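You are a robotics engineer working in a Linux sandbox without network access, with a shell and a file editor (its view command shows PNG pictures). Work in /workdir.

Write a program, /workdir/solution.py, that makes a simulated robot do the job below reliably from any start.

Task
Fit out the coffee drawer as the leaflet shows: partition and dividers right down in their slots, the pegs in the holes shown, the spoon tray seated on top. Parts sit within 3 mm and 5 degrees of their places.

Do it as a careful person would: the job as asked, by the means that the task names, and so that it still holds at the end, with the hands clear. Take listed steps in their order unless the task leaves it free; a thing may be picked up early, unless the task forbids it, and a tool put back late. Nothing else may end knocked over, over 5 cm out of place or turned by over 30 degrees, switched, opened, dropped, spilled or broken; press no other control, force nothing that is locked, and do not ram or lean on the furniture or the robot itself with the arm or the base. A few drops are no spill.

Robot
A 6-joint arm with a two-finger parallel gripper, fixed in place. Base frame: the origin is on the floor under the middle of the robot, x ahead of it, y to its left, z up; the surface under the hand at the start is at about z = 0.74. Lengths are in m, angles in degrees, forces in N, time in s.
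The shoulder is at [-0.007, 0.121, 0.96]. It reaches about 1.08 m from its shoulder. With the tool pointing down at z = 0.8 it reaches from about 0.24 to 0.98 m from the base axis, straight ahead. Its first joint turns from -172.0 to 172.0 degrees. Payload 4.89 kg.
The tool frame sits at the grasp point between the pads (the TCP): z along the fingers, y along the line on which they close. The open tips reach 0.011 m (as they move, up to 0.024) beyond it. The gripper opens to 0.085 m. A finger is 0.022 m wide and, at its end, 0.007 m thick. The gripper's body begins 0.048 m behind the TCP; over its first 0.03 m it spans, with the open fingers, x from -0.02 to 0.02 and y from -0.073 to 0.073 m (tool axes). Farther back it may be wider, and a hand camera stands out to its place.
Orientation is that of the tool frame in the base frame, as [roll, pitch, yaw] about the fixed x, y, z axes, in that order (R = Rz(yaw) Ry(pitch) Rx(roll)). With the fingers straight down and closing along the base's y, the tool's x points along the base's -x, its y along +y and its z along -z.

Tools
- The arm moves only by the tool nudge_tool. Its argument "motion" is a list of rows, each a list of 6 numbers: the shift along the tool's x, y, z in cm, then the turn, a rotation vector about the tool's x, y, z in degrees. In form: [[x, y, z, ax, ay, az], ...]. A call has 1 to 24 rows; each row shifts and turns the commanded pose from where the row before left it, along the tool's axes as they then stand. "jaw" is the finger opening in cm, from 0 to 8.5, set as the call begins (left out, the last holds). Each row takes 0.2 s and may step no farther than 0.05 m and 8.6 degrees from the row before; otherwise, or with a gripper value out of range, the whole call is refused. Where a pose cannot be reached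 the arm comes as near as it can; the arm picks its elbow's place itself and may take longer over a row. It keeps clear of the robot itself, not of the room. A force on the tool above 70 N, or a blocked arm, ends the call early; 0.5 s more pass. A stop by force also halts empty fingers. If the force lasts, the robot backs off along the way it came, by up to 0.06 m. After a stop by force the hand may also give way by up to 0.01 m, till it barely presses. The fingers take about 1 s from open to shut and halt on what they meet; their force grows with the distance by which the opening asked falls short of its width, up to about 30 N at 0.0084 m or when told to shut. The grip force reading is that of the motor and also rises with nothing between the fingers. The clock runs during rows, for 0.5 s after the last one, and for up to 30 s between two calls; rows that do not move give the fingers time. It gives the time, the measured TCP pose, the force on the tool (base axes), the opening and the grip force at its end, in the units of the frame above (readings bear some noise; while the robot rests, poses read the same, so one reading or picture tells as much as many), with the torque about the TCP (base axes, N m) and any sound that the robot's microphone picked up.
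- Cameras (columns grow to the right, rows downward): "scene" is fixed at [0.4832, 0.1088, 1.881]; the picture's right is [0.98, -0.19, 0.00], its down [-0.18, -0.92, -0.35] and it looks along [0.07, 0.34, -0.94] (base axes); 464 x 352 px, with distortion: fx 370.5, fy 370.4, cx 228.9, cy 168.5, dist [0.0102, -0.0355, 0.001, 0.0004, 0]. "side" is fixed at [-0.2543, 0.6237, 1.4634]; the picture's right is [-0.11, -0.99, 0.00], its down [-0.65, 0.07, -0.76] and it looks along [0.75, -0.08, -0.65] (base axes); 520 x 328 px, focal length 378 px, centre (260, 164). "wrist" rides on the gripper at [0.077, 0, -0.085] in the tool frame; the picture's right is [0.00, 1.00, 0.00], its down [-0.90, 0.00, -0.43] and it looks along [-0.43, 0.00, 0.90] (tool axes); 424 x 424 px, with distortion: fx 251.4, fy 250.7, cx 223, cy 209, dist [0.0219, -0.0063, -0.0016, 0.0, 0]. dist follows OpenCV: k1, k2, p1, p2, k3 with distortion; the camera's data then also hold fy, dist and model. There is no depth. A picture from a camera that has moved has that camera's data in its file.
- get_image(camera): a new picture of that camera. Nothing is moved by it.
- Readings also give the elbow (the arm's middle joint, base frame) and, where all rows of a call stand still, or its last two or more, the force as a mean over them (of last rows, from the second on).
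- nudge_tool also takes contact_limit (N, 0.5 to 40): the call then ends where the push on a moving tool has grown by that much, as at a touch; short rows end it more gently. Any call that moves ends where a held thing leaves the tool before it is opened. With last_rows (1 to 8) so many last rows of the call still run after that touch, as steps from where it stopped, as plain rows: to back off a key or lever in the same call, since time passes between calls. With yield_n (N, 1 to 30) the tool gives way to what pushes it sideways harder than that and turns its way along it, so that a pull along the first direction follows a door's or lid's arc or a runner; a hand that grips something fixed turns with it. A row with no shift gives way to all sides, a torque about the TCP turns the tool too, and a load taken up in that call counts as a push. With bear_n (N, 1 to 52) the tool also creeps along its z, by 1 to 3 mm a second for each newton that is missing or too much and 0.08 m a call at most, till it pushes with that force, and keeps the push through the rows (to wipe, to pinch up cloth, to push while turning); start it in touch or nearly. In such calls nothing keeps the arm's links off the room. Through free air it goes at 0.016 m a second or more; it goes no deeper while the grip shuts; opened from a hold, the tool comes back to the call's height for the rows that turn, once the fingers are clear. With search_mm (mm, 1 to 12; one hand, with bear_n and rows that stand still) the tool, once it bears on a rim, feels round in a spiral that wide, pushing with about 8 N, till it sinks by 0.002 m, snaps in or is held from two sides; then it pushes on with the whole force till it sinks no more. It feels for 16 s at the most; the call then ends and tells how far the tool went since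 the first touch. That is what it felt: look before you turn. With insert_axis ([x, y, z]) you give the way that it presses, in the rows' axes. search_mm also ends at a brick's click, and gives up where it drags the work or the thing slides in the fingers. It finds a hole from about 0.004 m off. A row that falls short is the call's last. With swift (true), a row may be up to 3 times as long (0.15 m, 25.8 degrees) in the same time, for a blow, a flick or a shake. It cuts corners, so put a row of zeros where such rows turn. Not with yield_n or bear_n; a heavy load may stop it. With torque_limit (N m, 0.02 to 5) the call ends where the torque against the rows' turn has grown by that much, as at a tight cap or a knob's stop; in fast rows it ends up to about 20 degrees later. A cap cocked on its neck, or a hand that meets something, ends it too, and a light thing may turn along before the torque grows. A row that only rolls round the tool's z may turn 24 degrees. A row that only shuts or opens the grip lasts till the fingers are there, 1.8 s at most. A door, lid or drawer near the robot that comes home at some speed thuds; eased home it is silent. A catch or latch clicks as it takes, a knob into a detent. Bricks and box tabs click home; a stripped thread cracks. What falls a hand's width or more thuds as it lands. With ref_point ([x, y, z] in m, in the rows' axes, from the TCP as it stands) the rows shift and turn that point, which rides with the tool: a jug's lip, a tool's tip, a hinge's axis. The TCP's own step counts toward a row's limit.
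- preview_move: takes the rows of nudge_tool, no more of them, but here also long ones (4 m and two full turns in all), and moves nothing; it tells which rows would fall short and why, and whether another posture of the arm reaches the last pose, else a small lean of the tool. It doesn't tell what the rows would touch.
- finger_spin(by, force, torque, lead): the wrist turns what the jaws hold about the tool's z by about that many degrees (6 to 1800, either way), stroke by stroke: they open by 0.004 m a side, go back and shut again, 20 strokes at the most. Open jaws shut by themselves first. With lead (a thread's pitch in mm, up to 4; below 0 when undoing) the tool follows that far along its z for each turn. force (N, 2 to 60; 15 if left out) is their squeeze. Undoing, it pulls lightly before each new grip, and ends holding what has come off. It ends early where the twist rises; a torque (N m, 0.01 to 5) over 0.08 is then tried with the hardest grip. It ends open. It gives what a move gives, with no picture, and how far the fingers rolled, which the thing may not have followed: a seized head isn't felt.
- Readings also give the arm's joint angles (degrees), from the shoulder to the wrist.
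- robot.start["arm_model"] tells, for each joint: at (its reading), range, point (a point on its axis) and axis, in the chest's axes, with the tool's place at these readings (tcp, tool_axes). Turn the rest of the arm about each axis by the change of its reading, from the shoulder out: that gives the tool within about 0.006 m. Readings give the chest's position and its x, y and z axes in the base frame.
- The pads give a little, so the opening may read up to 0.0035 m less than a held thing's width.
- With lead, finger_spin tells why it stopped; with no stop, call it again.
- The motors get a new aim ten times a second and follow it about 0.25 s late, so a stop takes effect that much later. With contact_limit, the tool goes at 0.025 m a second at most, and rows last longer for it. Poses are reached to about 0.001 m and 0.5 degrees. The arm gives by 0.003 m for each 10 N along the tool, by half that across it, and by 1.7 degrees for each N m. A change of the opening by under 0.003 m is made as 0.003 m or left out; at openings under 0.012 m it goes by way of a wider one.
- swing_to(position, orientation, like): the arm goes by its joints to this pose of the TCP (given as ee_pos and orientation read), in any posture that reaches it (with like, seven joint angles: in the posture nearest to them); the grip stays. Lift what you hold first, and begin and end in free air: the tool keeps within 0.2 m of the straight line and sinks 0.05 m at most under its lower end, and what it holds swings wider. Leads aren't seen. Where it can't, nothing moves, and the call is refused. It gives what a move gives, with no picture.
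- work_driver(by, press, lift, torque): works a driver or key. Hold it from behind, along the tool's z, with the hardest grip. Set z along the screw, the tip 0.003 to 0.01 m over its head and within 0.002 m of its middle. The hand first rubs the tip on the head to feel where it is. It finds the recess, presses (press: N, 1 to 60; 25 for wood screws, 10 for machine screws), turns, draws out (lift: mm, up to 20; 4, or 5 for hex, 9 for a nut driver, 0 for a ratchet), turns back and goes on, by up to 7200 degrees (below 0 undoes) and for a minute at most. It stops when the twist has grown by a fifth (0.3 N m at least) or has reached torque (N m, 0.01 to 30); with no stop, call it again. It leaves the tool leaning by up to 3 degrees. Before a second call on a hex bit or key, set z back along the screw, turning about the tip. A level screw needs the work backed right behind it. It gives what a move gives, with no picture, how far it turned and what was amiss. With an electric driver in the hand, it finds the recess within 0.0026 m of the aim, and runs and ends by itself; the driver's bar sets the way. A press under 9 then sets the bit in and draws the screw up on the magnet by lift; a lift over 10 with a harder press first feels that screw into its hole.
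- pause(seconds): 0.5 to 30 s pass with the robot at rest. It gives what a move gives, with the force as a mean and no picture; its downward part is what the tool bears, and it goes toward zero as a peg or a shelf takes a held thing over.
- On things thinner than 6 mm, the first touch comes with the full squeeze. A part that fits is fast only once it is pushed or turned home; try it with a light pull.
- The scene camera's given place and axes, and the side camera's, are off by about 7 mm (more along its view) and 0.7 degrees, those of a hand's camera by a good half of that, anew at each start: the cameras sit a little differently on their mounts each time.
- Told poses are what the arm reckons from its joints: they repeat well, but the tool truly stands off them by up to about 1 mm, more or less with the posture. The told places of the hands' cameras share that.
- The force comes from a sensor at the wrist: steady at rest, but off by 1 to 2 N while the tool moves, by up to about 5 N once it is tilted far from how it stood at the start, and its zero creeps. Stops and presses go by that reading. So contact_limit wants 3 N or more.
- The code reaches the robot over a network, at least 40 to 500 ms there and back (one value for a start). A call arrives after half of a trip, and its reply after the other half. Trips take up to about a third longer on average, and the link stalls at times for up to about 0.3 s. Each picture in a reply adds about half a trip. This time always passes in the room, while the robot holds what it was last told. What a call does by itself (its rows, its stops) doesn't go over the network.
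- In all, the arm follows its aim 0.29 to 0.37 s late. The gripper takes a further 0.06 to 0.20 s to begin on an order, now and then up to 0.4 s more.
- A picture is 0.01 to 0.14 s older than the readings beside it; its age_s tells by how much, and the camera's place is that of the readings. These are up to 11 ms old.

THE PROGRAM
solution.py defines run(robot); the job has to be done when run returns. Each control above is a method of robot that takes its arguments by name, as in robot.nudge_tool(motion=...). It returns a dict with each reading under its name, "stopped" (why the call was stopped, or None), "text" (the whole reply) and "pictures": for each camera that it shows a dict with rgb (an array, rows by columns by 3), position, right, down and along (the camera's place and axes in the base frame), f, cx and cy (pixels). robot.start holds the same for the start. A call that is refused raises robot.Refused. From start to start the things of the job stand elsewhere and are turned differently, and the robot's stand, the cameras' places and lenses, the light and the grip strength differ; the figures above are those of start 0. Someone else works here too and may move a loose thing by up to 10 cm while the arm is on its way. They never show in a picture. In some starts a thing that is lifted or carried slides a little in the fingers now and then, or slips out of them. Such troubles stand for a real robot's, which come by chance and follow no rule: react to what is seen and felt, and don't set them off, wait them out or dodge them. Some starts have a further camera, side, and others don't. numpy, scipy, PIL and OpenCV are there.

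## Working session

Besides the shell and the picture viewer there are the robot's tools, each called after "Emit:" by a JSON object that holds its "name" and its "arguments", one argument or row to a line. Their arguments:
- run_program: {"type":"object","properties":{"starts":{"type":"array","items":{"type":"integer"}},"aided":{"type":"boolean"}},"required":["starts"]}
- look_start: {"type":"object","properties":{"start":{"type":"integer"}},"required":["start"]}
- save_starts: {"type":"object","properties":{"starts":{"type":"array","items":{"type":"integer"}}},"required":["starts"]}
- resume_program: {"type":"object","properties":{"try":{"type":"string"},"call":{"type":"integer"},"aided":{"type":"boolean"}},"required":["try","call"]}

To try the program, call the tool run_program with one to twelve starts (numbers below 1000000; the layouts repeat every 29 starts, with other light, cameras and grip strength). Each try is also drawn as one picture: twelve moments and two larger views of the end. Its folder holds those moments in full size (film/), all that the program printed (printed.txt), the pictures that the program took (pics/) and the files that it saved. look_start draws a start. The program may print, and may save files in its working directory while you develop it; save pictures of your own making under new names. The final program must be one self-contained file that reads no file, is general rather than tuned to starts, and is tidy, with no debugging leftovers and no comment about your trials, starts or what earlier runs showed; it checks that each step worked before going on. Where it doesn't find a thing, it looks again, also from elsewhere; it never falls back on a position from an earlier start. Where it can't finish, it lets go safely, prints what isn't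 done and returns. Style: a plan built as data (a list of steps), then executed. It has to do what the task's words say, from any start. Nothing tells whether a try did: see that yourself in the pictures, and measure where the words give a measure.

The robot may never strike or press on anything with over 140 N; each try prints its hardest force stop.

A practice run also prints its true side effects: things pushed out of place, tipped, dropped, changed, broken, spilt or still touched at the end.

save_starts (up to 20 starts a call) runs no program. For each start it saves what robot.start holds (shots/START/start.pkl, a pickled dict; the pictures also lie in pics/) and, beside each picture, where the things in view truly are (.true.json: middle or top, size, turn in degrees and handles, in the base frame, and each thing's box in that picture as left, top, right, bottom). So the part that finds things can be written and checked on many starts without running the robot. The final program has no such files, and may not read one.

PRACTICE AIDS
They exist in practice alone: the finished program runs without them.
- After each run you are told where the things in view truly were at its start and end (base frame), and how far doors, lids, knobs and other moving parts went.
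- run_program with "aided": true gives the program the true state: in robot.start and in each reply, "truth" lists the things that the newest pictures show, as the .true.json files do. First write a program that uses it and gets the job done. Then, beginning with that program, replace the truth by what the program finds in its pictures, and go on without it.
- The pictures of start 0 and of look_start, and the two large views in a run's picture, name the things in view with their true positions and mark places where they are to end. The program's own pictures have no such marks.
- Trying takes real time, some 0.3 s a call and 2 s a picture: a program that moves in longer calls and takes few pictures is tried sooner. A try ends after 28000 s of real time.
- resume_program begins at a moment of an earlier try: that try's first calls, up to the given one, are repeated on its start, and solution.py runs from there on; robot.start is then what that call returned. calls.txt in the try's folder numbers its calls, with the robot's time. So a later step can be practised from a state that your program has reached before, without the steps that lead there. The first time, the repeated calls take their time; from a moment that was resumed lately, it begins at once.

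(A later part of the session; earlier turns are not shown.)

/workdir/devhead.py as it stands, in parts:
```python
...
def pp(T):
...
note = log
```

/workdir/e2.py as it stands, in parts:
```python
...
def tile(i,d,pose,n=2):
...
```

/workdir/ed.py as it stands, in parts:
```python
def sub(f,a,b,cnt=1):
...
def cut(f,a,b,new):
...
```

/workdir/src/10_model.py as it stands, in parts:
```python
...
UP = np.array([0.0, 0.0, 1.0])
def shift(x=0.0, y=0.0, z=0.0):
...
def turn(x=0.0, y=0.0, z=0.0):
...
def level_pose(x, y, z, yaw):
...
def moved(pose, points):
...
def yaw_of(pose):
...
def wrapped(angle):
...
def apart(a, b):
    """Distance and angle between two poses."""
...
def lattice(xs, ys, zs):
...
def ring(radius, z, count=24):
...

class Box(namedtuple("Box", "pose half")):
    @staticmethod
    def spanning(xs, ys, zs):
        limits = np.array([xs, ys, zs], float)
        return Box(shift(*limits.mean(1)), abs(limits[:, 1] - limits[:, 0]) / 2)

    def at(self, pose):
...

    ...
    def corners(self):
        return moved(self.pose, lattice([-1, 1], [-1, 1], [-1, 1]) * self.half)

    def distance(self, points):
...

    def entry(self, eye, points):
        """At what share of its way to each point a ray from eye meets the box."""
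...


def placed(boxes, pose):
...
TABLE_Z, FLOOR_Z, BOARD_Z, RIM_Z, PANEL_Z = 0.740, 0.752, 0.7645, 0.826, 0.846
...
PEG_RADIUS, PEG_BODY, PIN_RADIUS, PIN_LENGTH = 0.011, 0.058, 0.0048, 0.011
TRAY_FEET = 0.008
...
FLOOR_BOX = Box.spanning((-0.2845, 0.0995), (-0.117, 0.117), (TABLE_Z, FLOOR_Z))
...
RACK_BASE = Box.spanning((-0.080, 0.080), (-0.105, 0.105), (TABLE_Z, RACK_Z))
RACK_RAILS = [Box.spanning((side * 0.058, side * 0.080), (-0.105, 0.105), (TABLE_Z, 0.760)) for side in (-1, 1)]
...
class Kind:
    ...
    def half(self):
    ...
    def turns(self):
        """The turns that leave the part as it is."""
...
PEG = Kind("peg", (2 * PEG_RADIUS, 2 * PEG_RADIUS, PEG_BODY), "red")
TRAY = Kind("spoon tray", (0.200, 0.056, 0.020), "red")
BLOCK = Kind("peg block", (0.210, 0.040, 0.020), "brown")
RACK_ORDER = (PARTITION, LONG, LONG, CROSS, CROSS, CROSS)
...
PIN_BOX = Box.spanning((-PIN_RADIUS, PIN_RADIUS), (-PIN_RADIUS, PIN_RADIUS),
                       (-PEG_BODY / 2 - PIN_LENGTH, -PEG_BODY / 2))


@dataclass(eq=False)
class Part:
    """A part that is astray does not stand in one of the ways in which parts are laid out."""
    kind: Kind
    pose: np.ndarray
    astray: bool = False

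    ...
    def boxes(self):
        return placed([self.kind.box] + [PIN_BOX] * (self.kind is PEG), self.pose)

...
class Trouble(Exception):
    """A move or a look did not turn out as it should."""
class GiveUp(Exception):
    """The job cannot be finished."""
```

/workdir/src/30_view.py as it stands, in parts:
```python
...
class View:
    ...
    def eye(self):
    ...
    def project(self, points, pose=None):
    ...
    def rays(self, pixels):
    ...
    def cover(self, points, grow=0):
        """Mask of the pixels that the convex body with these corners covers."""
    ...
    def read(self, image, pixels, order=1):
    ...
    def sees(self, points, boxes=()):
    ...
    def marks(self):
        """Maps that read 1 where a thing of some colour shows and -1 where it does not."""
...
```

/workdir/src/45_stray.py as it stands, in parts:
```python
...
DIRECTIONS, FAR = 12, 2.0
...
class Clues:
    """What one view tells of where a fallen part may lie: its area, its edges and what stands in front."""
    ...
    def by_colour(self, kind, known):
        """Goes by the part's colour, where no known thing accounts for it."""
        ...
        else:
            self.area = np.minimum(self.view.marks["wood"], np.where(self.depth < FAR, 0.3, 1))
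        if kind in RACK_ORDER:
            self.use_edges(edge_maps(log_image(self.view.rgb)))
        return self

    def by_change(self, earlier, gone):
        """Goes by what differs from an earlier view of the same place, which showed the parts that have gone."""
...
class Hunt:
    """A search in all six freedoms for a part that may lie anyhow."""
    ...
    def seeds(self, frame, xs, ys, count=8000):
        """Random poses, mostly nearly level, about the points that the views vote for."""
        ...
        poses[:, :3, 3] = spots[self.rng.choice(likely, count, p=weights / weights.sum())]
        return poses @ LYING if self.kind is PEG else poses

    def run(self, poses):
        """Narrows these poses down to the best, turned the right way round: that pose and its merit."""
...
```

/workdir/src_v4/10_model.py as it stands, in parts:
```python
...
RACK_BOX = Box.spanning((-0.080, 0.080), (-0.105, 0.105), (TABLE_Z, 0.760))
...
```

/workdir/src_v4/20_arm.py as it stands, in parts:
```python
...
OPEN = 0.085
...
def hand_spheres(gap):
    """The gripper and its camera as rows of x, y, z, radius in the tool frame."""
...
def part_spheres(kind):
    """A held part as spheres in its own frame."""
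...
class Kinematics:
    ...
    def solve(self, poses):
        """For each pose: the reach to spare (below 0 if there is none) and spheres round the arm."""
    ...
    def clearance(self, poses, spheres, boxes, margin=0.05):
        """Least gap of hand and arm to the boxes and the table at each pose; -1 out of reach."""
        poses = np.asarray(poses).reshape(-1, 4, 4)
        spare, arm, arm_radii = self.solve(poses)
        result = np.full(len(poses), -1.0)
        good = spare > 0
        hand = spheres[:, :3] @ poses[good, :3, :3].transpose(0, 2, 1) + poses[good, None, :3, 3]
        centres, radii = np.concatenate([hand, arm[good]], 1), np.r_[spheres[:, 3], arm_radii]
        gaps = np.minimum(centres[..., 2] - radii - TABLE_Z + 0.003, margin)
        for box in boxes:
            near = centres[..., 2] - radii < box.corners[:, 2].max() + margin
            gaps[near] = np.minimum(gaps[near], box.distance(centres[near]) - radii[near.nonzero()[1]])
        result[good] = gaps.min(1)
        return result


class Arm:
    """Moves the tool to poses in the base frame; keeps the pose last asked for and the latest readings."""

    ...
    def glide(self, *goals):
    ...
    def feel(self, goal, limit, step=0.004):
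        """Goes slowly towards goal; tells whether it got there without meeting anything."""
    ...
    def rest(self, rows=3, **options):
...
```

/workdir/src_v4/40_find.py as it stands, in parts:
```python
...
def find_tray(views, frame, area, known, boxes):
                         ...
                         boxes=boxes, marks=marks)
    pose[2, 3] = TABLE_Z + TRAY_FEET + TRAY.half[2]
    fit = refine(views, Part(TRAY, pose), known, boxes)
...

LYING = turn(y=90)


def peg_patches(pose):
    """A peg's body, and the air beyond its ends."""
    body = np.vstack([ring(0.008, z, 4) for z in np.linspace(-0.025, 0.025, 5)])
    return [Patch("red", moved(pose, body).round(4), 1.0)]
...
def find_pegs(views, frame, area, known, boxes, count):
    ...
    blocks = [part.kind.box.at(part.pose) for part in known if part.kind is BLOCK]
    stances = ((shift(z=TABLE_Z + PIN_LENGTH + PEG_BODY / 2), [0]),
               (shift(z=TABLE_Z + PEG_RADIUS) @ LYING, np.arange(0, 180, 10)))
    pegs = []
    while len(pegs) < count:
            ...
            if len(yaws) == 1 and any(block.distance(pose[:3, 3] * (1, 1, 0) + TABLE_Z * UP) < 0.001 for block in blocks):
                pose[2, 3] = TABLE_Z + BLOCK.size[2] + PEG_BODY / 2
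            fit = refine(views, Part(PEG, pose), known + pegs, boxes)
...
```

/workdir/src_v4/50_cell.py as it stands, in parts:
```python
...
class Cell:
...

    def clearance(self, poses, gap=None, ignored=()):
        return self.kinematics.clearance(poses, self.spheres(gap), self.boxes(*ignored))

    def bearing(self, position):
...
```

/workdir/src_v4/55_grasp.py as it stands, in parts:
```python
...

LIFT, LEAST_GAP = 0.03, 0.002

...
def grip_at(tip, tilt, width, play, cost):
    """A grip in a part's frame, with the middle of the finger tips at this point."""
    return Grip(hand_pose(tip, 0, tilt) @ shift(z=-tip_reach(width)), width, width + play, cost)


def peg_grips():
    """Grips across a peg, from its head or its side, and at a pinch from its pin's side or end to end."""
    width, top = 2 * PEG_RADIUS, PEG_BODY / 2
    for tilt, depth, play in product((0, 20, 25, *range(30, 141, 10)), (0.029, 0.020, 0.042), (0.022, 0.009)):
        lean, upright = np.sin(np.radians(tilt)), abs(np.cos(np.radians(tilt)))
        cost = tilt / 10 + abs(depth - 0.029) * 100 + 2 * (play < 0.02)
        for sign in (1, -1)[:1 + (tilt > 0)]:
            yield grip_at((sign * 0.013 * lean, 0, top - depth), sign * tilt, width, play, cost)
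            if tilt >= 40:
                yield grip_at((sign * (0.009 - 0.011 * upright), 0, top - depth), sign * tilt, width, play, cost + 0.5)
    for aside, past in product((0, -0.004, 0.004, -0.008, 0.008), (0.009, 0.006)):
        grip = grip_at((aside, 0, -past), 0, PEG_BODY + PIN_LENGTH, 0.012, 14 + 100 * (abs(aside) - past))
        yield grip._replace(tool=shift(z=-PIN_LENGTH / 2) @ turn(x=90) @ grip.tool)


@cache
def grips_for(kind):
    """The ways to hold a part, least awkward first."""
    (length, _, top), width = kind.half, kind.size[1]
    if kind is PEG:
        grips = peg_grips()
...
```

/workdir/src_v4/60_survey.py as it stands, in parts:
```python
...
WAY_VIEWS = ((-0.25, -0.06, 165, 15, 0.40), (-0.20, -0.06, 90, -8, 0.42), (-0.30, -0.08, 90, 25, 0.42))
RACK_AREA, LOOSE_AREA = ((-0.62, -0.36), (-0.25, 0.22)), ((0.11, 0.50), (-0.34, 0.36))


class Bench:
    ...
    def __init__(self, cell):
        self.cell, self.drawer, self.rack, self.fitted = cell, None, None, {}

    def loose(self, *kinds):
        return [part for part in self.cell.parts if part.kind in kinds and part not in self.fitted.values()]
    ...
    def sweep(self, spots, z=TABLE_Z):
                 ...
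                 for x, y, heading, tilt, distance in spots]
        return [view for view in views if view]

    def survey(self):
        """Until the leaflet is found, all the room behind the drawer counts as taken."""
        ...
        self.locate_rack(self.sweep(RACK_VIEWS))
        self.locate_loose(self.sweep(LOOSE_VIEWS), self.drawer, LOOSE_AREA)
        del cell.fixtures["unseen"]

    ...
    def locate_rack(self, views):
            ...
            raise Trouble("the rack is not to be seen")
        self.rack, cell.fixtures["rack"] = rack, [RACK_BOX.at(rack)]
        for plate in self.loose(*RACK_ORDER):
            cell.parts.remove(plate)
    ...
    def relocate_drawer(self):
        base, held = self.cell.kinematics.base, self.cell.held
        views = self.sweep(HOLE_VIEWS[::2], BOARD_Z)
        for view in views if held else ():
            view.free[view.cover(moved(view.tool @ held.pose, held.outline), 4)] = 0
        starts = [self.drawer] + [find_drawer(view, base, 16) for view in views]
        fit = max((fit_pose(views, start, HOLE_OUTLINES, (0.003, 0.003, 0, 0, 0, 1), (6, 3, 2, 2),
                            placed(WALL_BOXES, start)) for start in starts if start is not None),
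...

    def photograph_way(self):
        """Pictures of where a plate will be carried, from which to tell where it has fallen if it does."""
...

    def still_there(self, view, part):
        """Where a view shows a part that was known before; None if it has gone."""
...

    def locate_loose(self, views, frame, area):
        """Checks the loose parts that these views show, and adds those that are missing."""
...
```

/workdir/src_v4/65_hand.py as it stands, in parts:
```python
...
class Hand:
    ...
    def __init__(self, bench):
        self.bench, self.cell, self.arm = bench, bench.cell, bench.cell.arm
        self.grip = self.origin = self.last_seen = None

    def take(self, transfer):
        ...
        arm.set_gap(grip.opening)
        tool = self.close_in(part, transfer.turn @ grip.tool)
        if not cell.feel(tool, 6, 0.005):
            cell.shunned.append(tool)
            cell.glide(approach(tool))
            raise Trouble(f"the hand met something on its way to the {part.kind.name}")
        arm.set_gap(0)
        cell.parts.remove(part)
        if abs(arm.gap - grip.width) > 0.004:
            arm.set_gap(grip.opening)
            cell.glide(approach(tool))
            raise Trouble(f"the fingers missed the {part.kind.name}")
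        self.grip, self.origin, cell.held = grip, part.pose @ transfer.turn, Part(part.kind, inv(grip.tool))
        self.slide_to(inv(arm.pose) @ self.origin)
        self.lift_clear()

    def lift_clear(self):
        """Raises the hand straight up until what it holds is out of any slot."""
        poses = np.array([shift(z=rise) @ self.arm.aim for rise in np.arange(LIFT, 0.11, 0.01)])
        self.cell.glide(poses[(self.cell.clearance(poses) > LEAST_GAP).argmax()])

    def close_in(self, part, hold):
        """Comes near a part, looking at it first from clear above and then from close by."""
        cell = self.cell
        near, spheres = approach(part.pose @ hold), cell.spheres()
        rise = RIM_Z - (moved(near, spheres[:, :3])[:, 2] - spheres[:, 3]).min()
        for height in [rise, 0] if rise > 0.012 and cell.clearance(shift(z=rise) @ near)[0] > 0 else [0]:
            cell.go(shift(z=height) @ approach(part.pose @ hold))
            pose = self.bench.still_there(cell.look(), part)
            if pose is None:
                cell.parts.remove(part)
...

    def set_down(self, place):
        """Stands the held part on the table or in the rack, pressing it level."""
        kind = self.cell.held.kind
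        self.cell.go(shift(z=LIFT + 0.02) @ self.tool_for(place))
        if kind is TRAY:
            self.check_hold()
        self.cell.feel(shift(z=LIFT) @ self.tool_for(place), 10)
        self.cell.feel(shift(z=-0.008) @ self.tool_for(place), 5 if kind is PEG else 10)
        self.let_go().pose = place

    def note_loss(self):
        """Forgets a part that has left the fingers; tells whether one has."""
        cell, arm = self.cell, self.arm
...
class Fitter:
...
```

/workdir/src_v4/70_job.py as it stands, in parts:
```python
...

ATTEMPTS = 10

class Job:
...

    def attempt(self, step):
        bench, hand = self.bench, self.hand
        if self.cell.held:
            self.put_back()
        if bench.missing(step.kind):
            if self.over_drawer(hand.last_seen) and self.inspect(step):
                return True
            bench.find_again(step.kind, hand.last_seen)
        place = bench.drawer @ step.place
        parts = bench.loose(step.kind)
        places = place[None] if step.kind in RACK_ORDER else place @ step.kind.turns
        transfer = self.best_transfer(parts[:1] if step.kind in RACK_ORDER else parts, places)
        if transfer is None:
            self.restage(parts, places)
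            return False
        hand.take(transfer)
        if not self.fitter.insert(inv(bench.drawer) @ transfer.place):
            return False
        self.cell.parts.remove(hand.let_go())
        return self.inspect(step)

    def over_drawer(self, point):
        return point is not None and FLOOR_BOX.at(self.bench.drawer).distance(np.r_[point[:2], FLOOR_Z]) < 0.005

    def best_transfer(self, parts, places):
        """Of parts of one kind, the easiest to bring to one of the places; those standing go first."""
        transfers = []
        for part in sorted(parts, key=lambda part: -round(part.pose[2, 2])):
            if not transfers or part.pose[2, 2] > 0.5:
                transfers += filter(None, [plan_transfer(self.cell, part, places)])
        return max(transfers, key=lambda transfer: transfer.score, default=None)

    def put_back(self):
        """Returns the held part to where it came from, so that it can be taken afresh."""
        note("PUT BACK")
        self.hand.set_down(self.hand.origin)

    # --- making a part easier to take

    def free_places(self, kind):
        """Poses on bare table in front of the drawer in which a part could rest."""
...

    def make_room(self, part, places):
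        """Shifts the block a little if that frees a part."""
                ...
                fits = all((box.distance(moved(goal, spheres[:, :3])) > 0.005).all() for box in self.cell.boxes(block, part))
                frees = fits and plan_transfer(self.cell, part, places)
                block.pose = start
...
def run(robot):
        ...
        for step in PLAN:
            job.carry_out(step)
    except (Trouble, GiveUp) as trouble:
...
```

View /workdir/v/a.png

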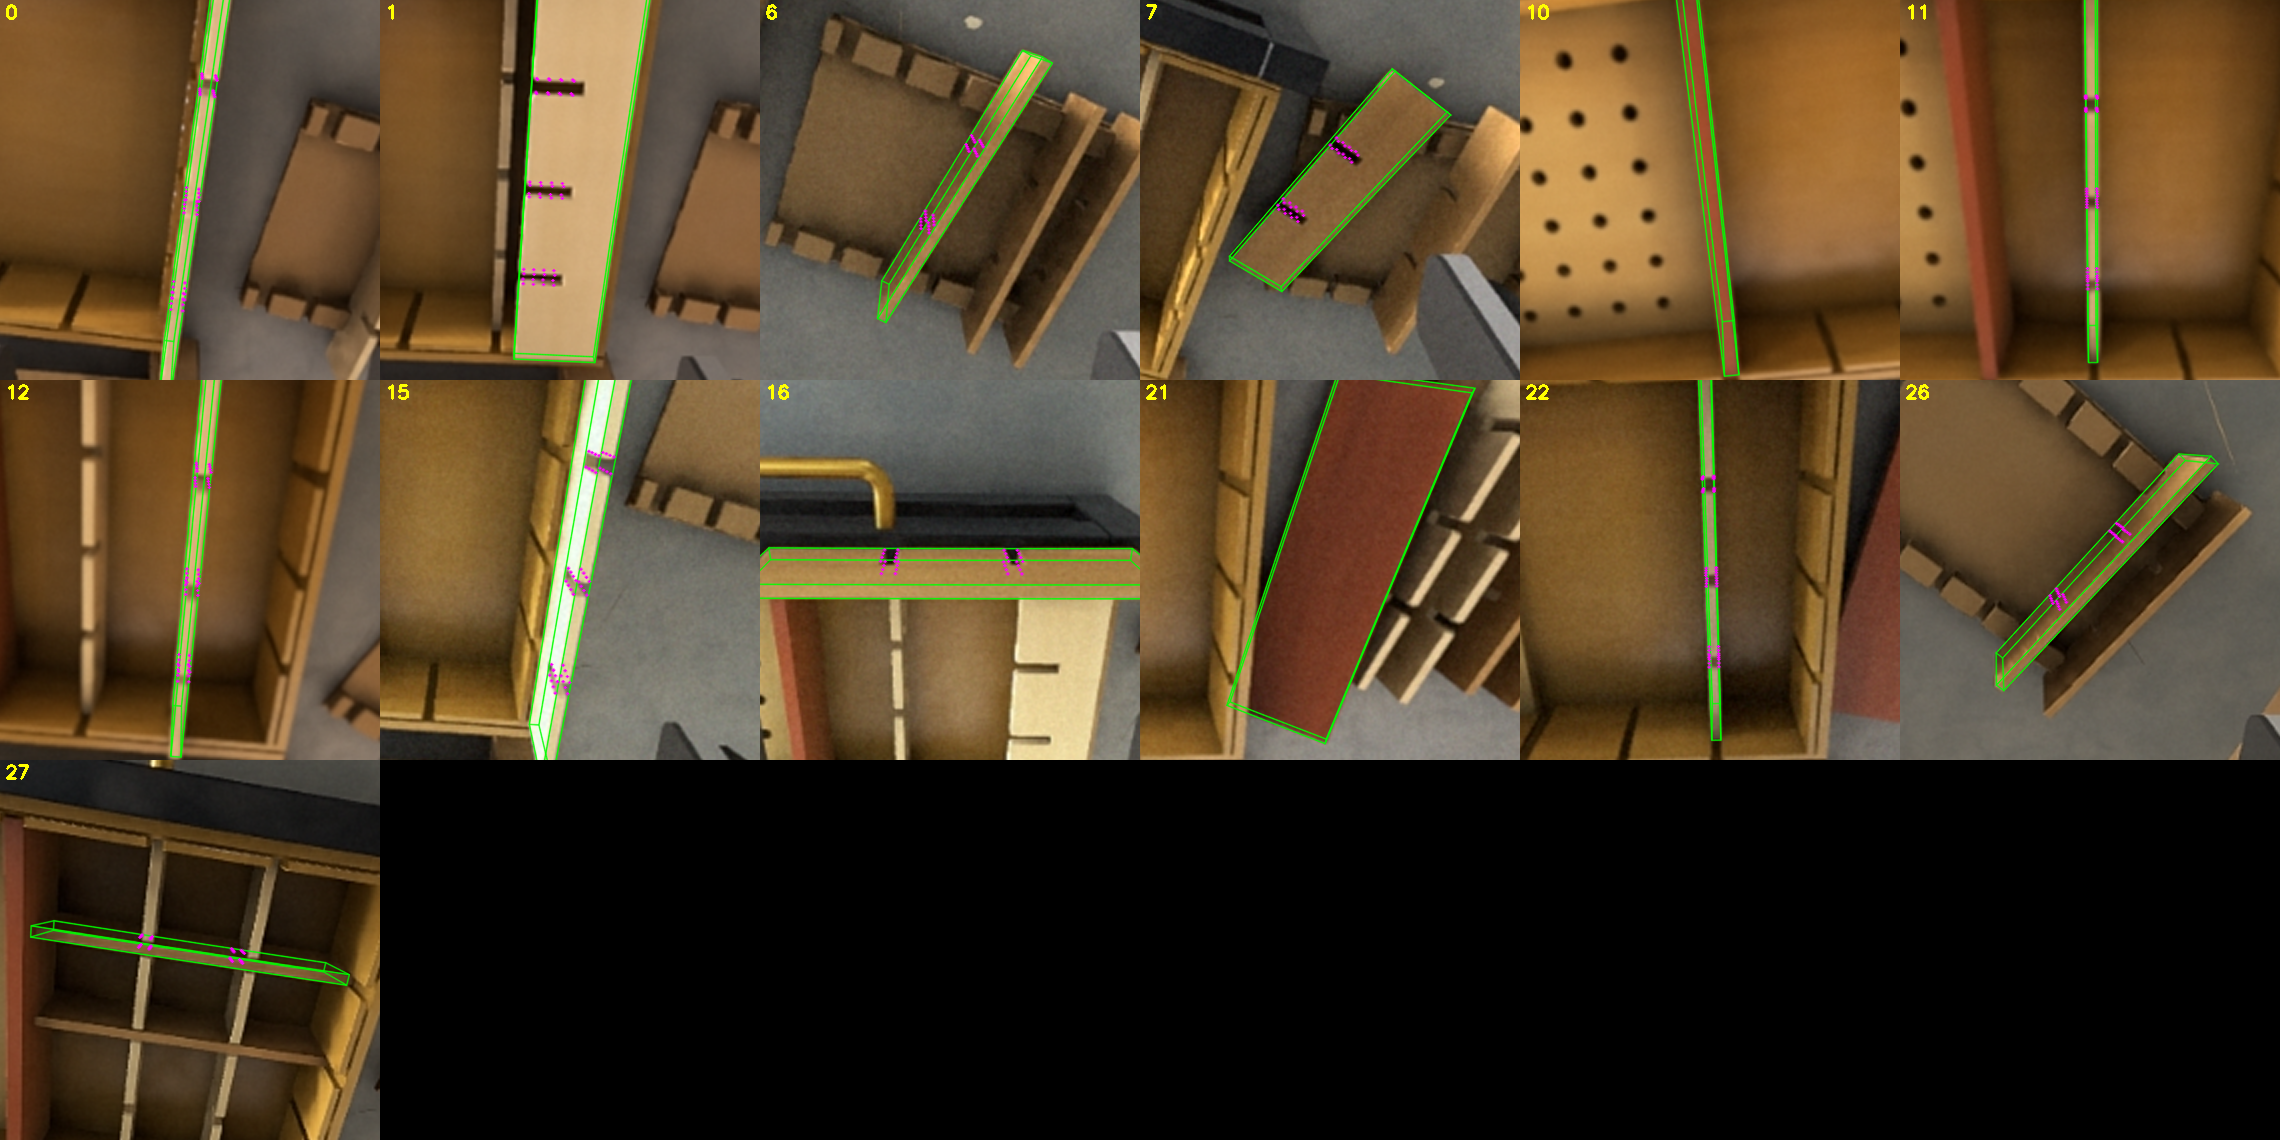

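```bash
cd /workdir && cat > /tmp/p.py <<'E'
from ed import *
# ---- model
sub('10_model.py','''class Box(namedtuple("Box", "pose half")):
''','''class Box(namedtuple("Box", "pose half")):
    SIGNS = lattice((-1, 1), (-1, 1), (-1, 1))

''')
sub('10_model.py','lattice([-1, 1], [-1, 1], [-1, 1]) * self.half','self.SIGNS * self.half')
sub('10_model.py','''                       (-PEG_BODY / 2 - PIN_LENGTH, -PEG_BODY / 2))
''','''                       (-PEG_BODY / 2 - PIN_LENGTH, -PEG_BODY / 2))
FEET_BOXES = [Box.spanning((end * 0.056, end * 0.096), (-0.025, 0.025), (-0.010 - TRAY_FEET, -0.010)) for end in (-1, 1)]

# How pegs and the tray are laid out.
PEG_LYING = shift(z=TABLE_Z + PEG_RADIUS) @ turn(y=90)
PEG_ON_PIN = shift(z=TABLE_Z + PIN_LENGTH + PEG_BODY / 2)
PEG_IN_BLOCK = shift(z=TABLE_Z + BLOCK.size[2] + PEG_BODY / 2)
TRAY_ON_FEET = shift(z=TABLE_Z + TRAY_FEET + TRAY.half[2])
''')
sub('10_model.py','[self.kind.box] + [PIN_BOX] * (self.kind is PEG)','[self.kind.box] + {PEG: [PIN_BOX], TRAY: FEET_BOXES}.get(self.kind, [])')
sub('10_model.py','"""A part that is astray does not stand in one of the ways in which parts are laid out."""','"""A part is astray when it does not stand as such parts are laid out."""')
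# ---- find
sub('40_find.py','''LYING = turn(y=90)


''','')
sub('40_find.py','''    stances = ((shift(z=TABLE_Z + PIN_LENGTH + PEG_BODY / 2), [0]),
               (shift(z=TABLE_Z + PEG_RADIUS) @ LYING, np.arange(0, 180, 10)))
''','''    stances = ((PEG_ON_PIN, [0]), (PEG_LYING, np.arange(0, 180, 10)))
''')
sub('40_find.py','pose[2, 3] = TABLE_Z + BLOCK.size[2] + PEG_BODY / 2','pose[2, 3] = PEG_IN_BLOCK[2, 3]')
sub('40_find.py','pose[2, 3] = TABLE_Z + TRAY_FEET + TRAY.half[2]','pose[2, 3] = TRAY_ON_FEET[2, 3]')
sub('40_find.py','''    """A peg's body, and the air beyond its ends."""\n''','')
sub('45_stray.py','poses @ LYING if','poses @ turn(y=90) if')
sub('45_stray.py','''            self.area = np.minimum(self.view.marks["wood"], np.where(self.depth < FAR, 0.3, 1))
''','''            self.area = np.minimum(self.view.marks["wood"], np.where(self.depth < FAR, 0.3, 1))
        if kind is PEG:
            too_wide = cv2.morphologyEx(np.uint8(self.area > 0), cv2.MORPH_OPEN, np.ones((27, 27), np.uint8))
            self.area[too_wide > 0] = 0
''')
open('/workdir/src/45_stray.py','a').write('''

def settled(kind, pose):
    """The part at this pose, made exactly level if it rests as such parts are laid out."""
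    stances = {PEG: (PEG_LYING, PEG_ON_PIN, PEG_IN_BLOCK), TRAY: (TRAY_ON_FEET,)}.get(kind, ())
    for stance in stances:
        ground = max(pose @ kind.turns @ inv(stance), key=lambda frame: frame[2, 2])
        level = level_pose(*pose[:2, 3], 0, yaw_of(ground)) @ stance
        if abs(level - pose)[2, 3] < 0.004 and norm((level - pose)[:3, 2]) * kind.half.max() < 0.005:
            return Part(kind, level)
    return Part(kind, pose, astray=True)
''')
# ---- arm
cut('20_arm.py','        spare, arm, arm_radii = self.solve(poses)','class Arm:','''        spare, arm, arm_radii = self.solve(poses)
        result = np.full(len(poses), -1.0)
        good = spare > 0
        hand = spheres[:, :3] @ poses[good, :3, :3].transpose(0, 2, 1) + poses[good, None, :3, 3]
        centres, radii = np.concatenate([hand, arm[good]], 1), np.r_[spheres[:, 3], arm_radii]
        bottoms = centres[..., 2] - radii
        gaps = np.minimum(bottoms - TABLE_Z + 0.003, margin)
        for box in boxes:
            near = bottoms < box.corners[:, 2].max() + margin
            gaps[near] = np.minimum(gaps[near], box.distance(centres[near]) - radii[near.nonzero()[1]])
        result[good] = gaps.min(1)
        return result


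''')
sub('50_cell.py','''    def clearance(self, poses, gap=None, ignored=()):
        return self.kinematics.clearance(poses, self.spheres(gap), self.boxes(*ignored))
''','''    def clearance(self, poses, gap=None, ignored=(), margin=0.05):
        return self.kinematics.clearance(poses, self.spheres(gap), self.boxes(*ignored), margin)
''')
# ---- grips
cut('55_grasp.py','@cache\ndef grips_for',None,'''@cache
def fitting_grips(kind):
    """The ways to hold a part so that it can be fitted."""
    (length, _, top), width = kind.half, kind.size[1]
    if kind is PEG:
        return list(peg_grips())
    if kind in RACK_ORDER:
        return [grip_at((0.088 - length, 0, top - depth), 0, width, 0.014, -100 * depth) for depth in (0.026, 0.020)]
    return [grip_at((along, 0, top - 0.016 + 0.011 * abs(np.sin(np.radians(tilt)))), tilt, width, 0.016,
                    abs(tilt) / 10 + abs(along + 0.016) * 50)
            for tilt, along in product((0, 15, -15, 25, -25, 35, -35), (-0.016, -0.045, -0.075, 0.04, 0.075))]


@cache
def all_grips(kind):
    """The ways to hold a part at all.  A flat one is taken from any side, across its faces or its edges."""
    if kind is PEG:
        return fitting_grips(kind) + list(peg_end_grips())
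    grips, boxes = [], Part(kind, np.eye(4)).boxes
    for roll in (0, 90, 180, 270):
        length, width, height = abs(turn(x=roll)[:3, :3] @ kind.size).round(5)
        depths = (0.024, 0.014) if height > 0.03 else height - np.array([0.001, 0.0025, 0.0035])
        for tilt, share, (rank, depth), play in product(range(-90, 91, 10), np.linspace(-1, 1, 9), enumerate(depths), (0.022, 0.010)):
            tip = (share * (length / 2 - 0.018), 0, height / 2 - depth + 0.011 * abs(np.sin(np.radians(tilt))))
            cost = abs(tilt) / 30 + abs(share) * (2 if height > 0.01 else 8) + 2 * rank + 2 * (play < 0.02)
            grip = grip_at(tip, tilt, width, play, cost)
            grip = grip._replace(tool=turn(x=roll) @ grip.tool)
            spheres = hand_spheres(width)
            if all((box.distance(moved(grip.tool, spheres[:, :3])) > spheres[:, 3] - 0.0005).all() for box in boxes):
                grips.append(grip)
    return grips


def approach(tools):
    """Where the hand waits before it closes in on a part: back along its fingers and a little higher."""
    poses, across, along = np.array(tools), tools[..., :3, 1], tools[..., :3, 2]
    poses[..., :3, 3] += 0.012 * (UP - across * across[..., 2:]) - 0.035 * along
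    return poses


def hand_merits(cell, part, poses, grips):
    """For each pose of a part and each grip of one width and opening, how well the hand can come and go."""
    tools = (poses[:, None] @ np.array([grip.tool for grip in grips])).reshape(-1, 4, 4)
    gaps = np.where((tools[:, 2, 2] < -0.2) & (abs(tools[:, 2, 1]) < (0.4 if part.kind is PEG else 0.8)), 0.01, 0)
    for other in cell.shunned:
        gaps[norm((tools - other)[:, :3] * (0.04, 0.04, 0.04, 1), axis=(1, 2)) < 0.025] = 0
    _, width, opening, _ = grips[0]
    for gap, hands in ((opening, tools), (width, tools), (opening, approach(tools)), (width, shift(z=LIFT) @ tools)):
        good = gaps > LEAST_GAP
        gaps[good] = np.minimum(gaps[good], cell.clearance(hands[good], gap, [part], 0.01))
    headings = np.degrees(np.arctan2(-tools[:, 1, 0], -tools[:, 0, 0])) - cell.bearing(tools[:, :3, 3].T)
    merits = 400 * gaps - 6 * abs(tools[:, 2, 1]) - abs(wrapped(headings)) / 300
    return np.where(gaps > LEAST_GAP, merits, -np.inf).reshape(len(poses), -1)


def plan_transfer(cell, part, places, grips=fitting_grips):
    """The best way to take a part and set it down at one of these poses, or None."""
    groups, transfers = {}, []
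    for grip in grips(part.kind):
        groups.setdefault((grip.width, grip.opening), []).append(grip)
    for group in groups.values():
        picks = hand_merits(cell, part, part.pose @ part.kind.turns, group)
        usable = np.isfinite(picks.max(0))
        if usable.any() and len(places):
            group, picks = [grip for grip, good in zip(group, usable) if good], picks[:, usable]
            puts = hand_merits(cell, part, places, group)
            scores = picks.max(0) + puts.max(0) - [grip.cost for grip in group]
            k = scores.argmax()
            transfers.append(Transfer(part, group[k], part.kind.turns[picks[:, k].argmax()], places[puts[:, k].argmax()], scores[k]))
    return max((each for each in transfers if np.isfinite(each.score)), key=lambda each: each.score, default=None)
''')
sub('55_grasp.py','width, width + play, cost)','width, min(width + play, OPEN), cost)')
cut('55_grasp.py','def peg_grips():','@cache\ndef fitting','''def peg_grips():
    """Grips across a peg, from its head, its side or its pin's end."""
    width, top = 2 * PEG_RADIUS, PEG_BODY / 2
    for tilt, depth, play in product((0, 20, 25, *range(30, 181, 10)), (0.029, 0.020, 0.042), (0.022, 0.009)):
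        lean, upright = np.sin(np.radians(tilt)), abs(np.cos(np.radians(tilt)))
        cost = tilt / 10 + abs(depth - 0.029) * 100 + 2 * (play < 0.02)
        for sign in (1, -1)[:1 + (tilt % 180 > 0)]:
            yield grip_at((sign * 0.013 * lean, 0, top - depth), sign * tilt, width, play, cost)
            if 40 <= tilt <= 140:
                yield grip_at((sign * (0.009 - 0.011 * upright), 0, top - depth), sign * tilt, width, play, cost + 0.5)


def peg_end_grips():
    """Grips on a peg from head to pin."""
    for aside, past in product((0, -0.004, 0.004, -0.008, 0.008), (0.009, 0.006, 0.003)):
        grip = grip_at((aside, 0, -past), 0, PEG_BODY + PIN_LENGTH, 0.012, 14 + 100 * (abs(aside) - past))
        yield grip._replace(tool=shift(z=-PIN_LENGTH / 2) @ turn(x=90) @ grip.tool)


''')
# ---- bench
sub('60_survey.py','''        self.cell, self.drawer, self.rack, self.fitted = cell, None, None, {}
''','''        self.cell, self.drawer, self.rack, self.fitted = cell, None, None, {}
        self.earlier_views, self.earlier_plates = [], []
''')
sub('60_survey.py','''        self.rack, cell.fixtures["rack"] = rack, [RACK_BOX.at(rack)]
''','''        self.rack = rack
        cell.fixtures.update(rack=[RACK_BASE.at(rack)], rails=placed(RACK_RAILS, rack))
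''')
sub('60_survey.py','''        self.locate_loose(self.sweep(LOOSE_VIEWS), self.drawer, LOOSE_AREA)
''','''        self.locate_loose(self.sweep(LOOSE_VIEWS))
''')
sub('60_survey.py','''        return [view for view in views if view]

    def survey''','''        return [self.masked(view) for view in views if view]

    def masked(self, view):
        """The view without what the hand holds."""
        held = self.cell.held
        if held:
            view.free[view.cover(moved(view.tool @ held.pose, held.outline), 4)] = 0
        return view

    def survey''')
sub('60_survey.py','''        base, held = self.cell.kinematics.base, self.cell.held
        views = self.sweep(HOLE_VIEWS[::2], BOARD_Z)
        for view in views if held else ():
            view.free[view.cover(moved(view.tool @ held.pose, held.outline), 4)] = 0
        starts = [self.drawer] + [find_drawer(view, base, 16) for view in views]
''','''        views = self.sweep(HOLE_VIEWS[::2], BOARD_Z)
        starts = [self.drawer] + [find_drawer(view, self.cell.kinematics.base, 16) for view in views]
''')
cut('60_survey.py','    def photograph_way','    def still_there','')
cut('60_survey.py','    def locate_loose',None,'''    def locate_loose(self, views):
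        """Finds the block, the tray and the pegs as they are laid out."""
        parts, where = self.cell.parts, (views, self.drawer, LOOSE_AREA)
        parts += filter(None, [find_block(*where, self.screens())])
        parts += filter(None, [find_tray(*where, parts, self.screens())])
        parts += find_pegs(*where, parts, self.screens(), self.missing(PEG))
        for part in self.loose(BLOCK, TRAY, PEG):
            note("loose", part.kind.name, pp(inv(self.drawer) @ part.pose))

    # --- finding parts again

    def photograph_way(self):
        """Takes pictures of where a plate will be carried, from which to tell where it lies if it falls."""
        x, y, _ = moved(inv(self.drawer), self.rack[:3, 3])
        self.cell.arm.set_gap(OPEN)
        self.earlier_views = self.sweep([*WAY_VIEWS, (x + 0.04, 0.7 * y, 90, -8, 0.42), (x + 0.02, 0.7 * y, 20, 15, 0.40)])
        self.earlier_plates = self.loose(*RACK_ORDER)

    def look_round(self, point):
        bearing = self.cell.bearing(point)
        self.cell.arm.set_gap(OPEN)
        views = [self.cell.look_at(np.r_[point[:2], max(point[2], BOARD_Z)], bearing + heading, tilt, 0.33)
                 for heading, tilt in ((-80, 14), (0, -12), (0, 25), (80, 14))]
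        return [view for view in views if view]

    def hunt_in(self, views, kind):
        boxes = self.cell.boxes("rails")
        for view in views:
            ahead = view.eye + view.rays(view.pixels)
            view.free[np.isfinite(self.cell.fixtures["leaflet"][0].entry(view.eye, ahead))] = 0
        return Hunt(kind, [Clues(view, boxes).by_colour(kind, self.cell.parts) for view in views], boxes)

    def follow(self, part):
        """Looks from all round at a part whose pose is only roughly known; forgets it if it is not there."""
        parts, kind = self.cell.parts, part.kind
        views = self.look_round(part.pose[:3, 3])
        parts.remove(part)
        pose, merit = self.hunt_in(views, kind).run(np.tile(part.pose, (20, 1, 1)))
        if kind not in RACK_ORDER:
            fit = refine(views, Part(kind, pose), parts, self.screens(), (0.003, 0.003, 0.003, 5, 5, 5), (4, 3, 2, 2))
            pose, merit = fit.pose, merit * (fit.support > 0.4)
        note("FOUND" if merit > LEAST_MERIT else "NOT FOUND", kind.name, pp(inv(self.drawer) @ pose), merit, pp(pose))
        if merit > LEAST_MERIT:
            parts.append(settled(kind, pose))
            parts[-1].astray |= self.over_drawer(pose[:3, 3])
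        return merit > LEAST_MERIT

    def confirm(self, kind, pose, merit):
        """Tells whether a close look bears out a pose that a wide hunt has given."""
        note("HUNT", kind.name, pp(inv(self.drawer) @ pose), merit)
        if merit < 0.6 * LEAST_MERIT:
            return False
        self.cell.parts.append(Part(kind, pose))
        return self.follow(self.cell.parts[-1])

    def over_drawer(self, point):
        return FLOOR_BOX.at(self.drawer).distance(np.r_[point[:2], FLOOR_Z]) < 0.005

    def find_again(self, kind, near):
        if kind in RACK_ORDER:
            self.find_plates()
        else:
            self.find_red_parts(kind, near)
        if self.missing(kind):
            raise Trouble(f"a {kind.name} is not to be found")

    def find_plates(self):
        """Looks for the missing plates in the rack, then wherever the pictures have changed."""
        self.locate_rack(self.look_round(self.rack[:3, 3]))
        kinds = [kind for kind in dict.fromkeys(RACK_ORDER) for _ in range(self.missing(kind))]
        if not kinds:
            return
        gone = [plate for plate in self.earlier_plates
                if all(apart(plate.pose, other.pose)[0] > 0.004 for other in self.loose(plate.kind))]
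        pairs = [(self.cell.look_from([earlier.tool]), earlier) for earlier in self.earlier_views]
        for kind in kinds if pairs else ():
            boxes = self.cell.boxes("rails")
            hunt = Hunt(kind, [Clues(view, boxes).by_change(earlier, gone) for view, earlier in pairs if view], boxes)
            self.confirm(kind, *hunt.run(hunt.seeds(self.drawer, *WAY_AREA)))

    def find_red_parts(self, wanted, near):
        """Looks for the missing pegs or tray round a point first, then all over the table."""
        area = ((-0.17, 0.17), (-0.17, 0.17))
        for spot in [near, *moved(self.drawer, np.insert(SEARCH_SPOTS, 2, TABLE_Z, 1))]:
            if not self.missing(wanted):
                return
            views, frame = self.look_round(np.r_[spot[:2], BOARD_Z]), shift(*spot[:2])
            self.check_loose(views)
            if not self.loose(BLOCK):
                self.cell.parts += filter(None, [find_block(views, frame, area, self.screens())])
            for kind in (TRAY, PEG):
                while self.missing(kind):
                    hunt = self.hunt_in(views, kind)
                    if not self.confirm(kind, *hunt.run(hunt.seeds(frame, *area))):
                        break

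    def check_loose(self, views):
        """Forgets the things on the table that these views show to have gone."""
        for part in self.loose(BLOCK, TRAY, PEG):
            fit = refine(views, part, self.others(part), self.screens(part))
            if fit.count > 60 and fit.support > 0.5:
                part.pose = fit.pose
            elif sum(view.sees(part.pose[None, :3, 3], self.screens(part))[0] for view in views) > 1:
                self.cell.parts.remove(part)
''')
sub('60_survey.py','''RACK_AREA, LOOSE_AREA = ((-0.62, -0.36), (-0.25, 0.22)), ((0.11, 0.50), (-0.34, 0.36))
''','''SEARCH_SPOTS = ((0.3, -0.15), (0.3, 0.15), (0, 0), (0, -0.27), (-0.25, 0), (-0.3, -0.27), (-0.5, 0))
RACK_AREA, LOOSE_AREA = ((-0.62, -0.36), (-0.25, 0.22)), ((0.11, 0.50), (-0.34, 0.36))
WAY_AREA = ((-0.66, 0.08), (-0.38, 0.25))
LEAST_MERIT = 0.3
''')
# ---- hand
sub('65_hand.py','''        self.grip = self.origin = self.last_seen = None
''','''        self.grip = self.origin = self.last_seen = None
''')
cut('65_hand.py','        tool = self.close_in(part, transfer','    def close_in','''        tool = self.close_in(part, transfer.turn @ grip.tool)
        if not cell.feel(tool, 6, 0.005) and not cell.feel(tool, 4, 0.005) and apart(tool, arm.pose)[0] > 0.002:
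            self.give_up(tool, f"the hand met something on its way to the {part.kind.name}")
        arm.set_gap(0)
        cell.parts.remove(part)
        if abs(arm.gap - grip.width) > 0.004:
            self.give_up(tool, f"the fingers missed the {part.kind.name}", grip.opening)
        self.grip, self.origin, cell.held = grip, part.pose @ transfer.turn, Part(part.kind, inv(grip.tool))
        self.slide_to(inv(arm.pose) @ self.origin)
        if part.astray and not cell.feel(shift(z=LIFT) @ arm.aim, 20):
            cell.feel(tool, 6)
            cell.held = None
            self.give_up(tool, f"the {part.kind.name} is stuck", grip.opening)
        self.lift_clear()

    def give_up(self, tool, why, opening=None):
        """Leaves a grip that has not worked, so as not to try it again."""
        if opening:
            self.arm.set_gap(opening)
        self.cell.shunned.append(tool)
        self.cell.glide(approach(tool))
        raise Trouble(why)

    def lift_clear(self):
        """Raises the hand straight up until what it holds is out of any slot."""
        poses = np.array([shift(z=rise) @ self.tool_for(self.origin) for rise in np.arange(LIFT, 0.11, 0.01)])
        self.cell.glide(poses[(self.cell.clearance(poses) > LEAST_GAP).argmax()])

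''')
sub('65_hand.py','''        near, spheres = approach(part.pose @ hold), cell.spheres()
''','''        near, spheres = approach(part.pose @ hold), cell.spheres()
        if part.astray:
            cell.go(near)
            return part.pose @ hold
''')
cut('65_hand.py','    def set_down','    def note_loss','''    def set_down(self, place):
        """Lowers the held part until it bears, leaves it there and looks how it has come to rest."""
        kind = self.cell.held.kind
        self.cell.go(shift(z=LIFT + 0.02) @ self.tool_for(place))
        self.cell.touch(shift(z=-0.012) @ self.tool_for(place), 4 if kind is PEG else 6)
        part = self.let_go()
        if kind is BLOCK:
            part.pose = place
        else:
            self.bench.follow(part)

''')
# ---- job
cut('70_job.py','    def attempt(self','    def make_room','''    def attempt(self, step):
        bench, hand, kind = self.bench, self.hand, step.kind
        if self.cell.held:
            note("PUT BACK")
            hand.set_down(hand.origin)
        if bench.missing(kind):
            if bench.over_drawer(hand.last_seen) and self.inspect(step):
                return True
            bench.find_again(kind, hand.last_seen)
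        parts = bench.loose(kind)
        parts = [part for part in parts if part.astray] or parts[:1 if kind in RACK_ORDER else None]
        places = bench.drawer @ step.place @ kind.turns[:1 if kind in RACK_ORDER else None]
        transfer = self.best_transfer(parts, places, fitting_grips)
        if transfer is None:
            self.restage(parts, places)
            return False
        if kind in RACK_ORDER and not transfer.part.astray:
            bench.photograph_way()
        hand.take(transfer)
        if not self.fitter.insert(inv(bench.drawer) @ transfer.place):
            return False
        self.cell.parts.remove(hand.let_go())
        return self.inspect(step)

    def best_transfer(self, parts, places, grips):
        """Of parts of one kind, the easiest to bring to one of the places; those standing go first."""
        transfers = []
        for part in sorted(parts, key=lambda part: -round(part.pose[2, 2])):
            if not transfers or part.pose[2, 2] > 0.5:
                transfers += filter(None, [plan_transfer(self.cell, part, places, grips)])
        return max(transfers, key=lambda transfer: transfer.score, default=None)

    # --- making a part easier to take

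    def restage(self, parts, places):
        """Moves a part that no grip brings home to where one does, or a stage nearer to that."""
        note("restage")
        stages = self.stages(parts[0], places)
        for rests in stages:
            transfer = self.best_transfer(parts, rests, all_grips)
            if transfer:
                note("STAGE", pp(inv(self.bench.drawer) @ transfer.place))
                self.hand.take(transfer)
                return self.hand.set_down(transfer.place)
        if not any(self.make_room(part, stages[0]) for part in parts):
            raise GiveUp(f"no grip reaches the {parts[0].kind.name}")

    def stages(self, part, places):
        """Sets of free poses in front of the drawer.  From each, a grip leads to the one before or to the places."""
        bench, cell, kind = self.bench, self.cell, part.kind
        view, = bench.sweep([(0, -0.26, 90, 0, 0.42)])
        spheres, boxes = part_spheres(kind), cell.boxes(part)

        def free(pose):
            points = moved(pose, spheres[:, :3])
            below = np.c_[points[:, :2], np.full(len(points), TABLE_Z)]
            littered = (view.read(view.marks["warm"], view.project(below)) > 0) & view.sees(below, cell.boxes())
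            return littered.mean() < 0.1 and all((box.distance(points) > spheres[:, 3]).all() for box in boxes)

        def on_table(*stances):
            poses = [spot @ turn(z=yaw) @ stance for spot in spots for yaw in range(0, 360, 30) for stance in stances]
            return [pose for pose in poses if all(free(shift(*aside) @ pose) for aside in ring(0.02, 0, 4))]

        spots = [bench.drawer @ shift(x, -0.27) for x in ((-0.2, -0.1) if kind in RACK_ORDER else (0.1, 0.0))]
        ready, *others = stances_on_table(kind)
        onward = [(plan_transfer(cell, Part(kind, pose), places, moving=part), pose) for pose in on_table(ready)]
        best = max((transfer.score for transfer, _ in onward if transfer), default=0)
        ready = [pose @ spin for transfer, pose in onward if transfer and transfer.score > best - 1.5 for spin in kind.turns]
        leaning = list(filter(free, (bench.drawer @ pose for pose in stances_on_panel(kind))))
        return [np.reshape(poses, (-1, 4, 4)) for poses in (ready, leaning, on_table(*others))]

''')
sub('55_grasp.py','''def plan_transfer(cell, part, places, grips=fitting_grips):
    """The best way to take a part and set it down at one of these poses, or None."""
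''','''def plan_transfer(cell, part, places, grips=fitting_grips, start=None):
    """The best way to take a part, from where it is or from start, and set it down at one of these poses, or None."""
''')
sub('55_grasp.py','picks = hand_merits(cell, part, part.pose @ part.kind.turns, group)','picks = hand_merits(cell, part, (part.pose if start is None else start) @ part.kind.turns, group)')
sub('70_job.py','plan_transfer(cell, Part(kind, pose), places, moving=part)','plan_transfer(cell, part, places, start=pose)')
sub('70_job.py','frees = fits and plan_transfer(self.cell, part, places)','frees = fits and plan_transfer(self.cell, part, places, all_grips)')
open('/workdir/src/55_grasp.py','a').write('''

def stances_on_table(kind):
    """How a part can rest on the table; from the first of these ways it can be fitted."""
    if kind is PEG:
        return [PEG_LYING] + [shift(z=TABLE_Z + PEG_BODY / 2) @ turn(x=180)]
    stances = [turn(x=roll) for roll in (0, 90, 180, 270)]
    return [shift(z=TABLE_Z - min(box.corners[:, 2].min() for box in Part(kind, stance).boxes)) @ stance for stance in stances]


def stances_on_panel(kind):
    """How a flat part can stand on its end, leaning on the drawer's front, in the drawer's frame."""
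    foot = -0.139 - (PANEL_Z - TABLE_Z) * np.tan(np.radians(LEAN))
    upright = shift(y=-kind.half.min(), z=kind.half[0]) @ turn(z=90 * (kind is TRAY))
    return [shift(x, foot, TABLE_Z) @ turn(x=-LEAN) @ upright @ turn(z=spin, y=0) @ turn(y=end)
            for x, spin, end in product((-0.25, -0.22, 0.04, 0.07), (0, 180), (90, -90)) if kind is not PEG]
''')
sub('55_grasp.py','turn(z=spin, y=0)','turn(z=spin)')
sub('55_grasp.py','LIFT, LEAST_GAP = 0.03, 0.002','LIFT, LEAST_GAP, LEAN = 0.03, 0.002, 11')
sub('70_job.py','ATTEMPTS = 10','ATTEMPTS = 14')
sub('70_job.py','''            job.carry_out(step)''','''            job.carry_out(step)''')
sub('65_hand.py','self.grip = self.origin = self.last_seen = None','self.grip = self.origin = None\n        self.last_seen = self.arm.pose[:3, 3]')
E
python3 /tmp/p.py && python3 build.py devhead.py dev.py && python3 lint.py
```

```text
unknown attrs ['SIGNS']
unused ['_b', '_time'] []
```

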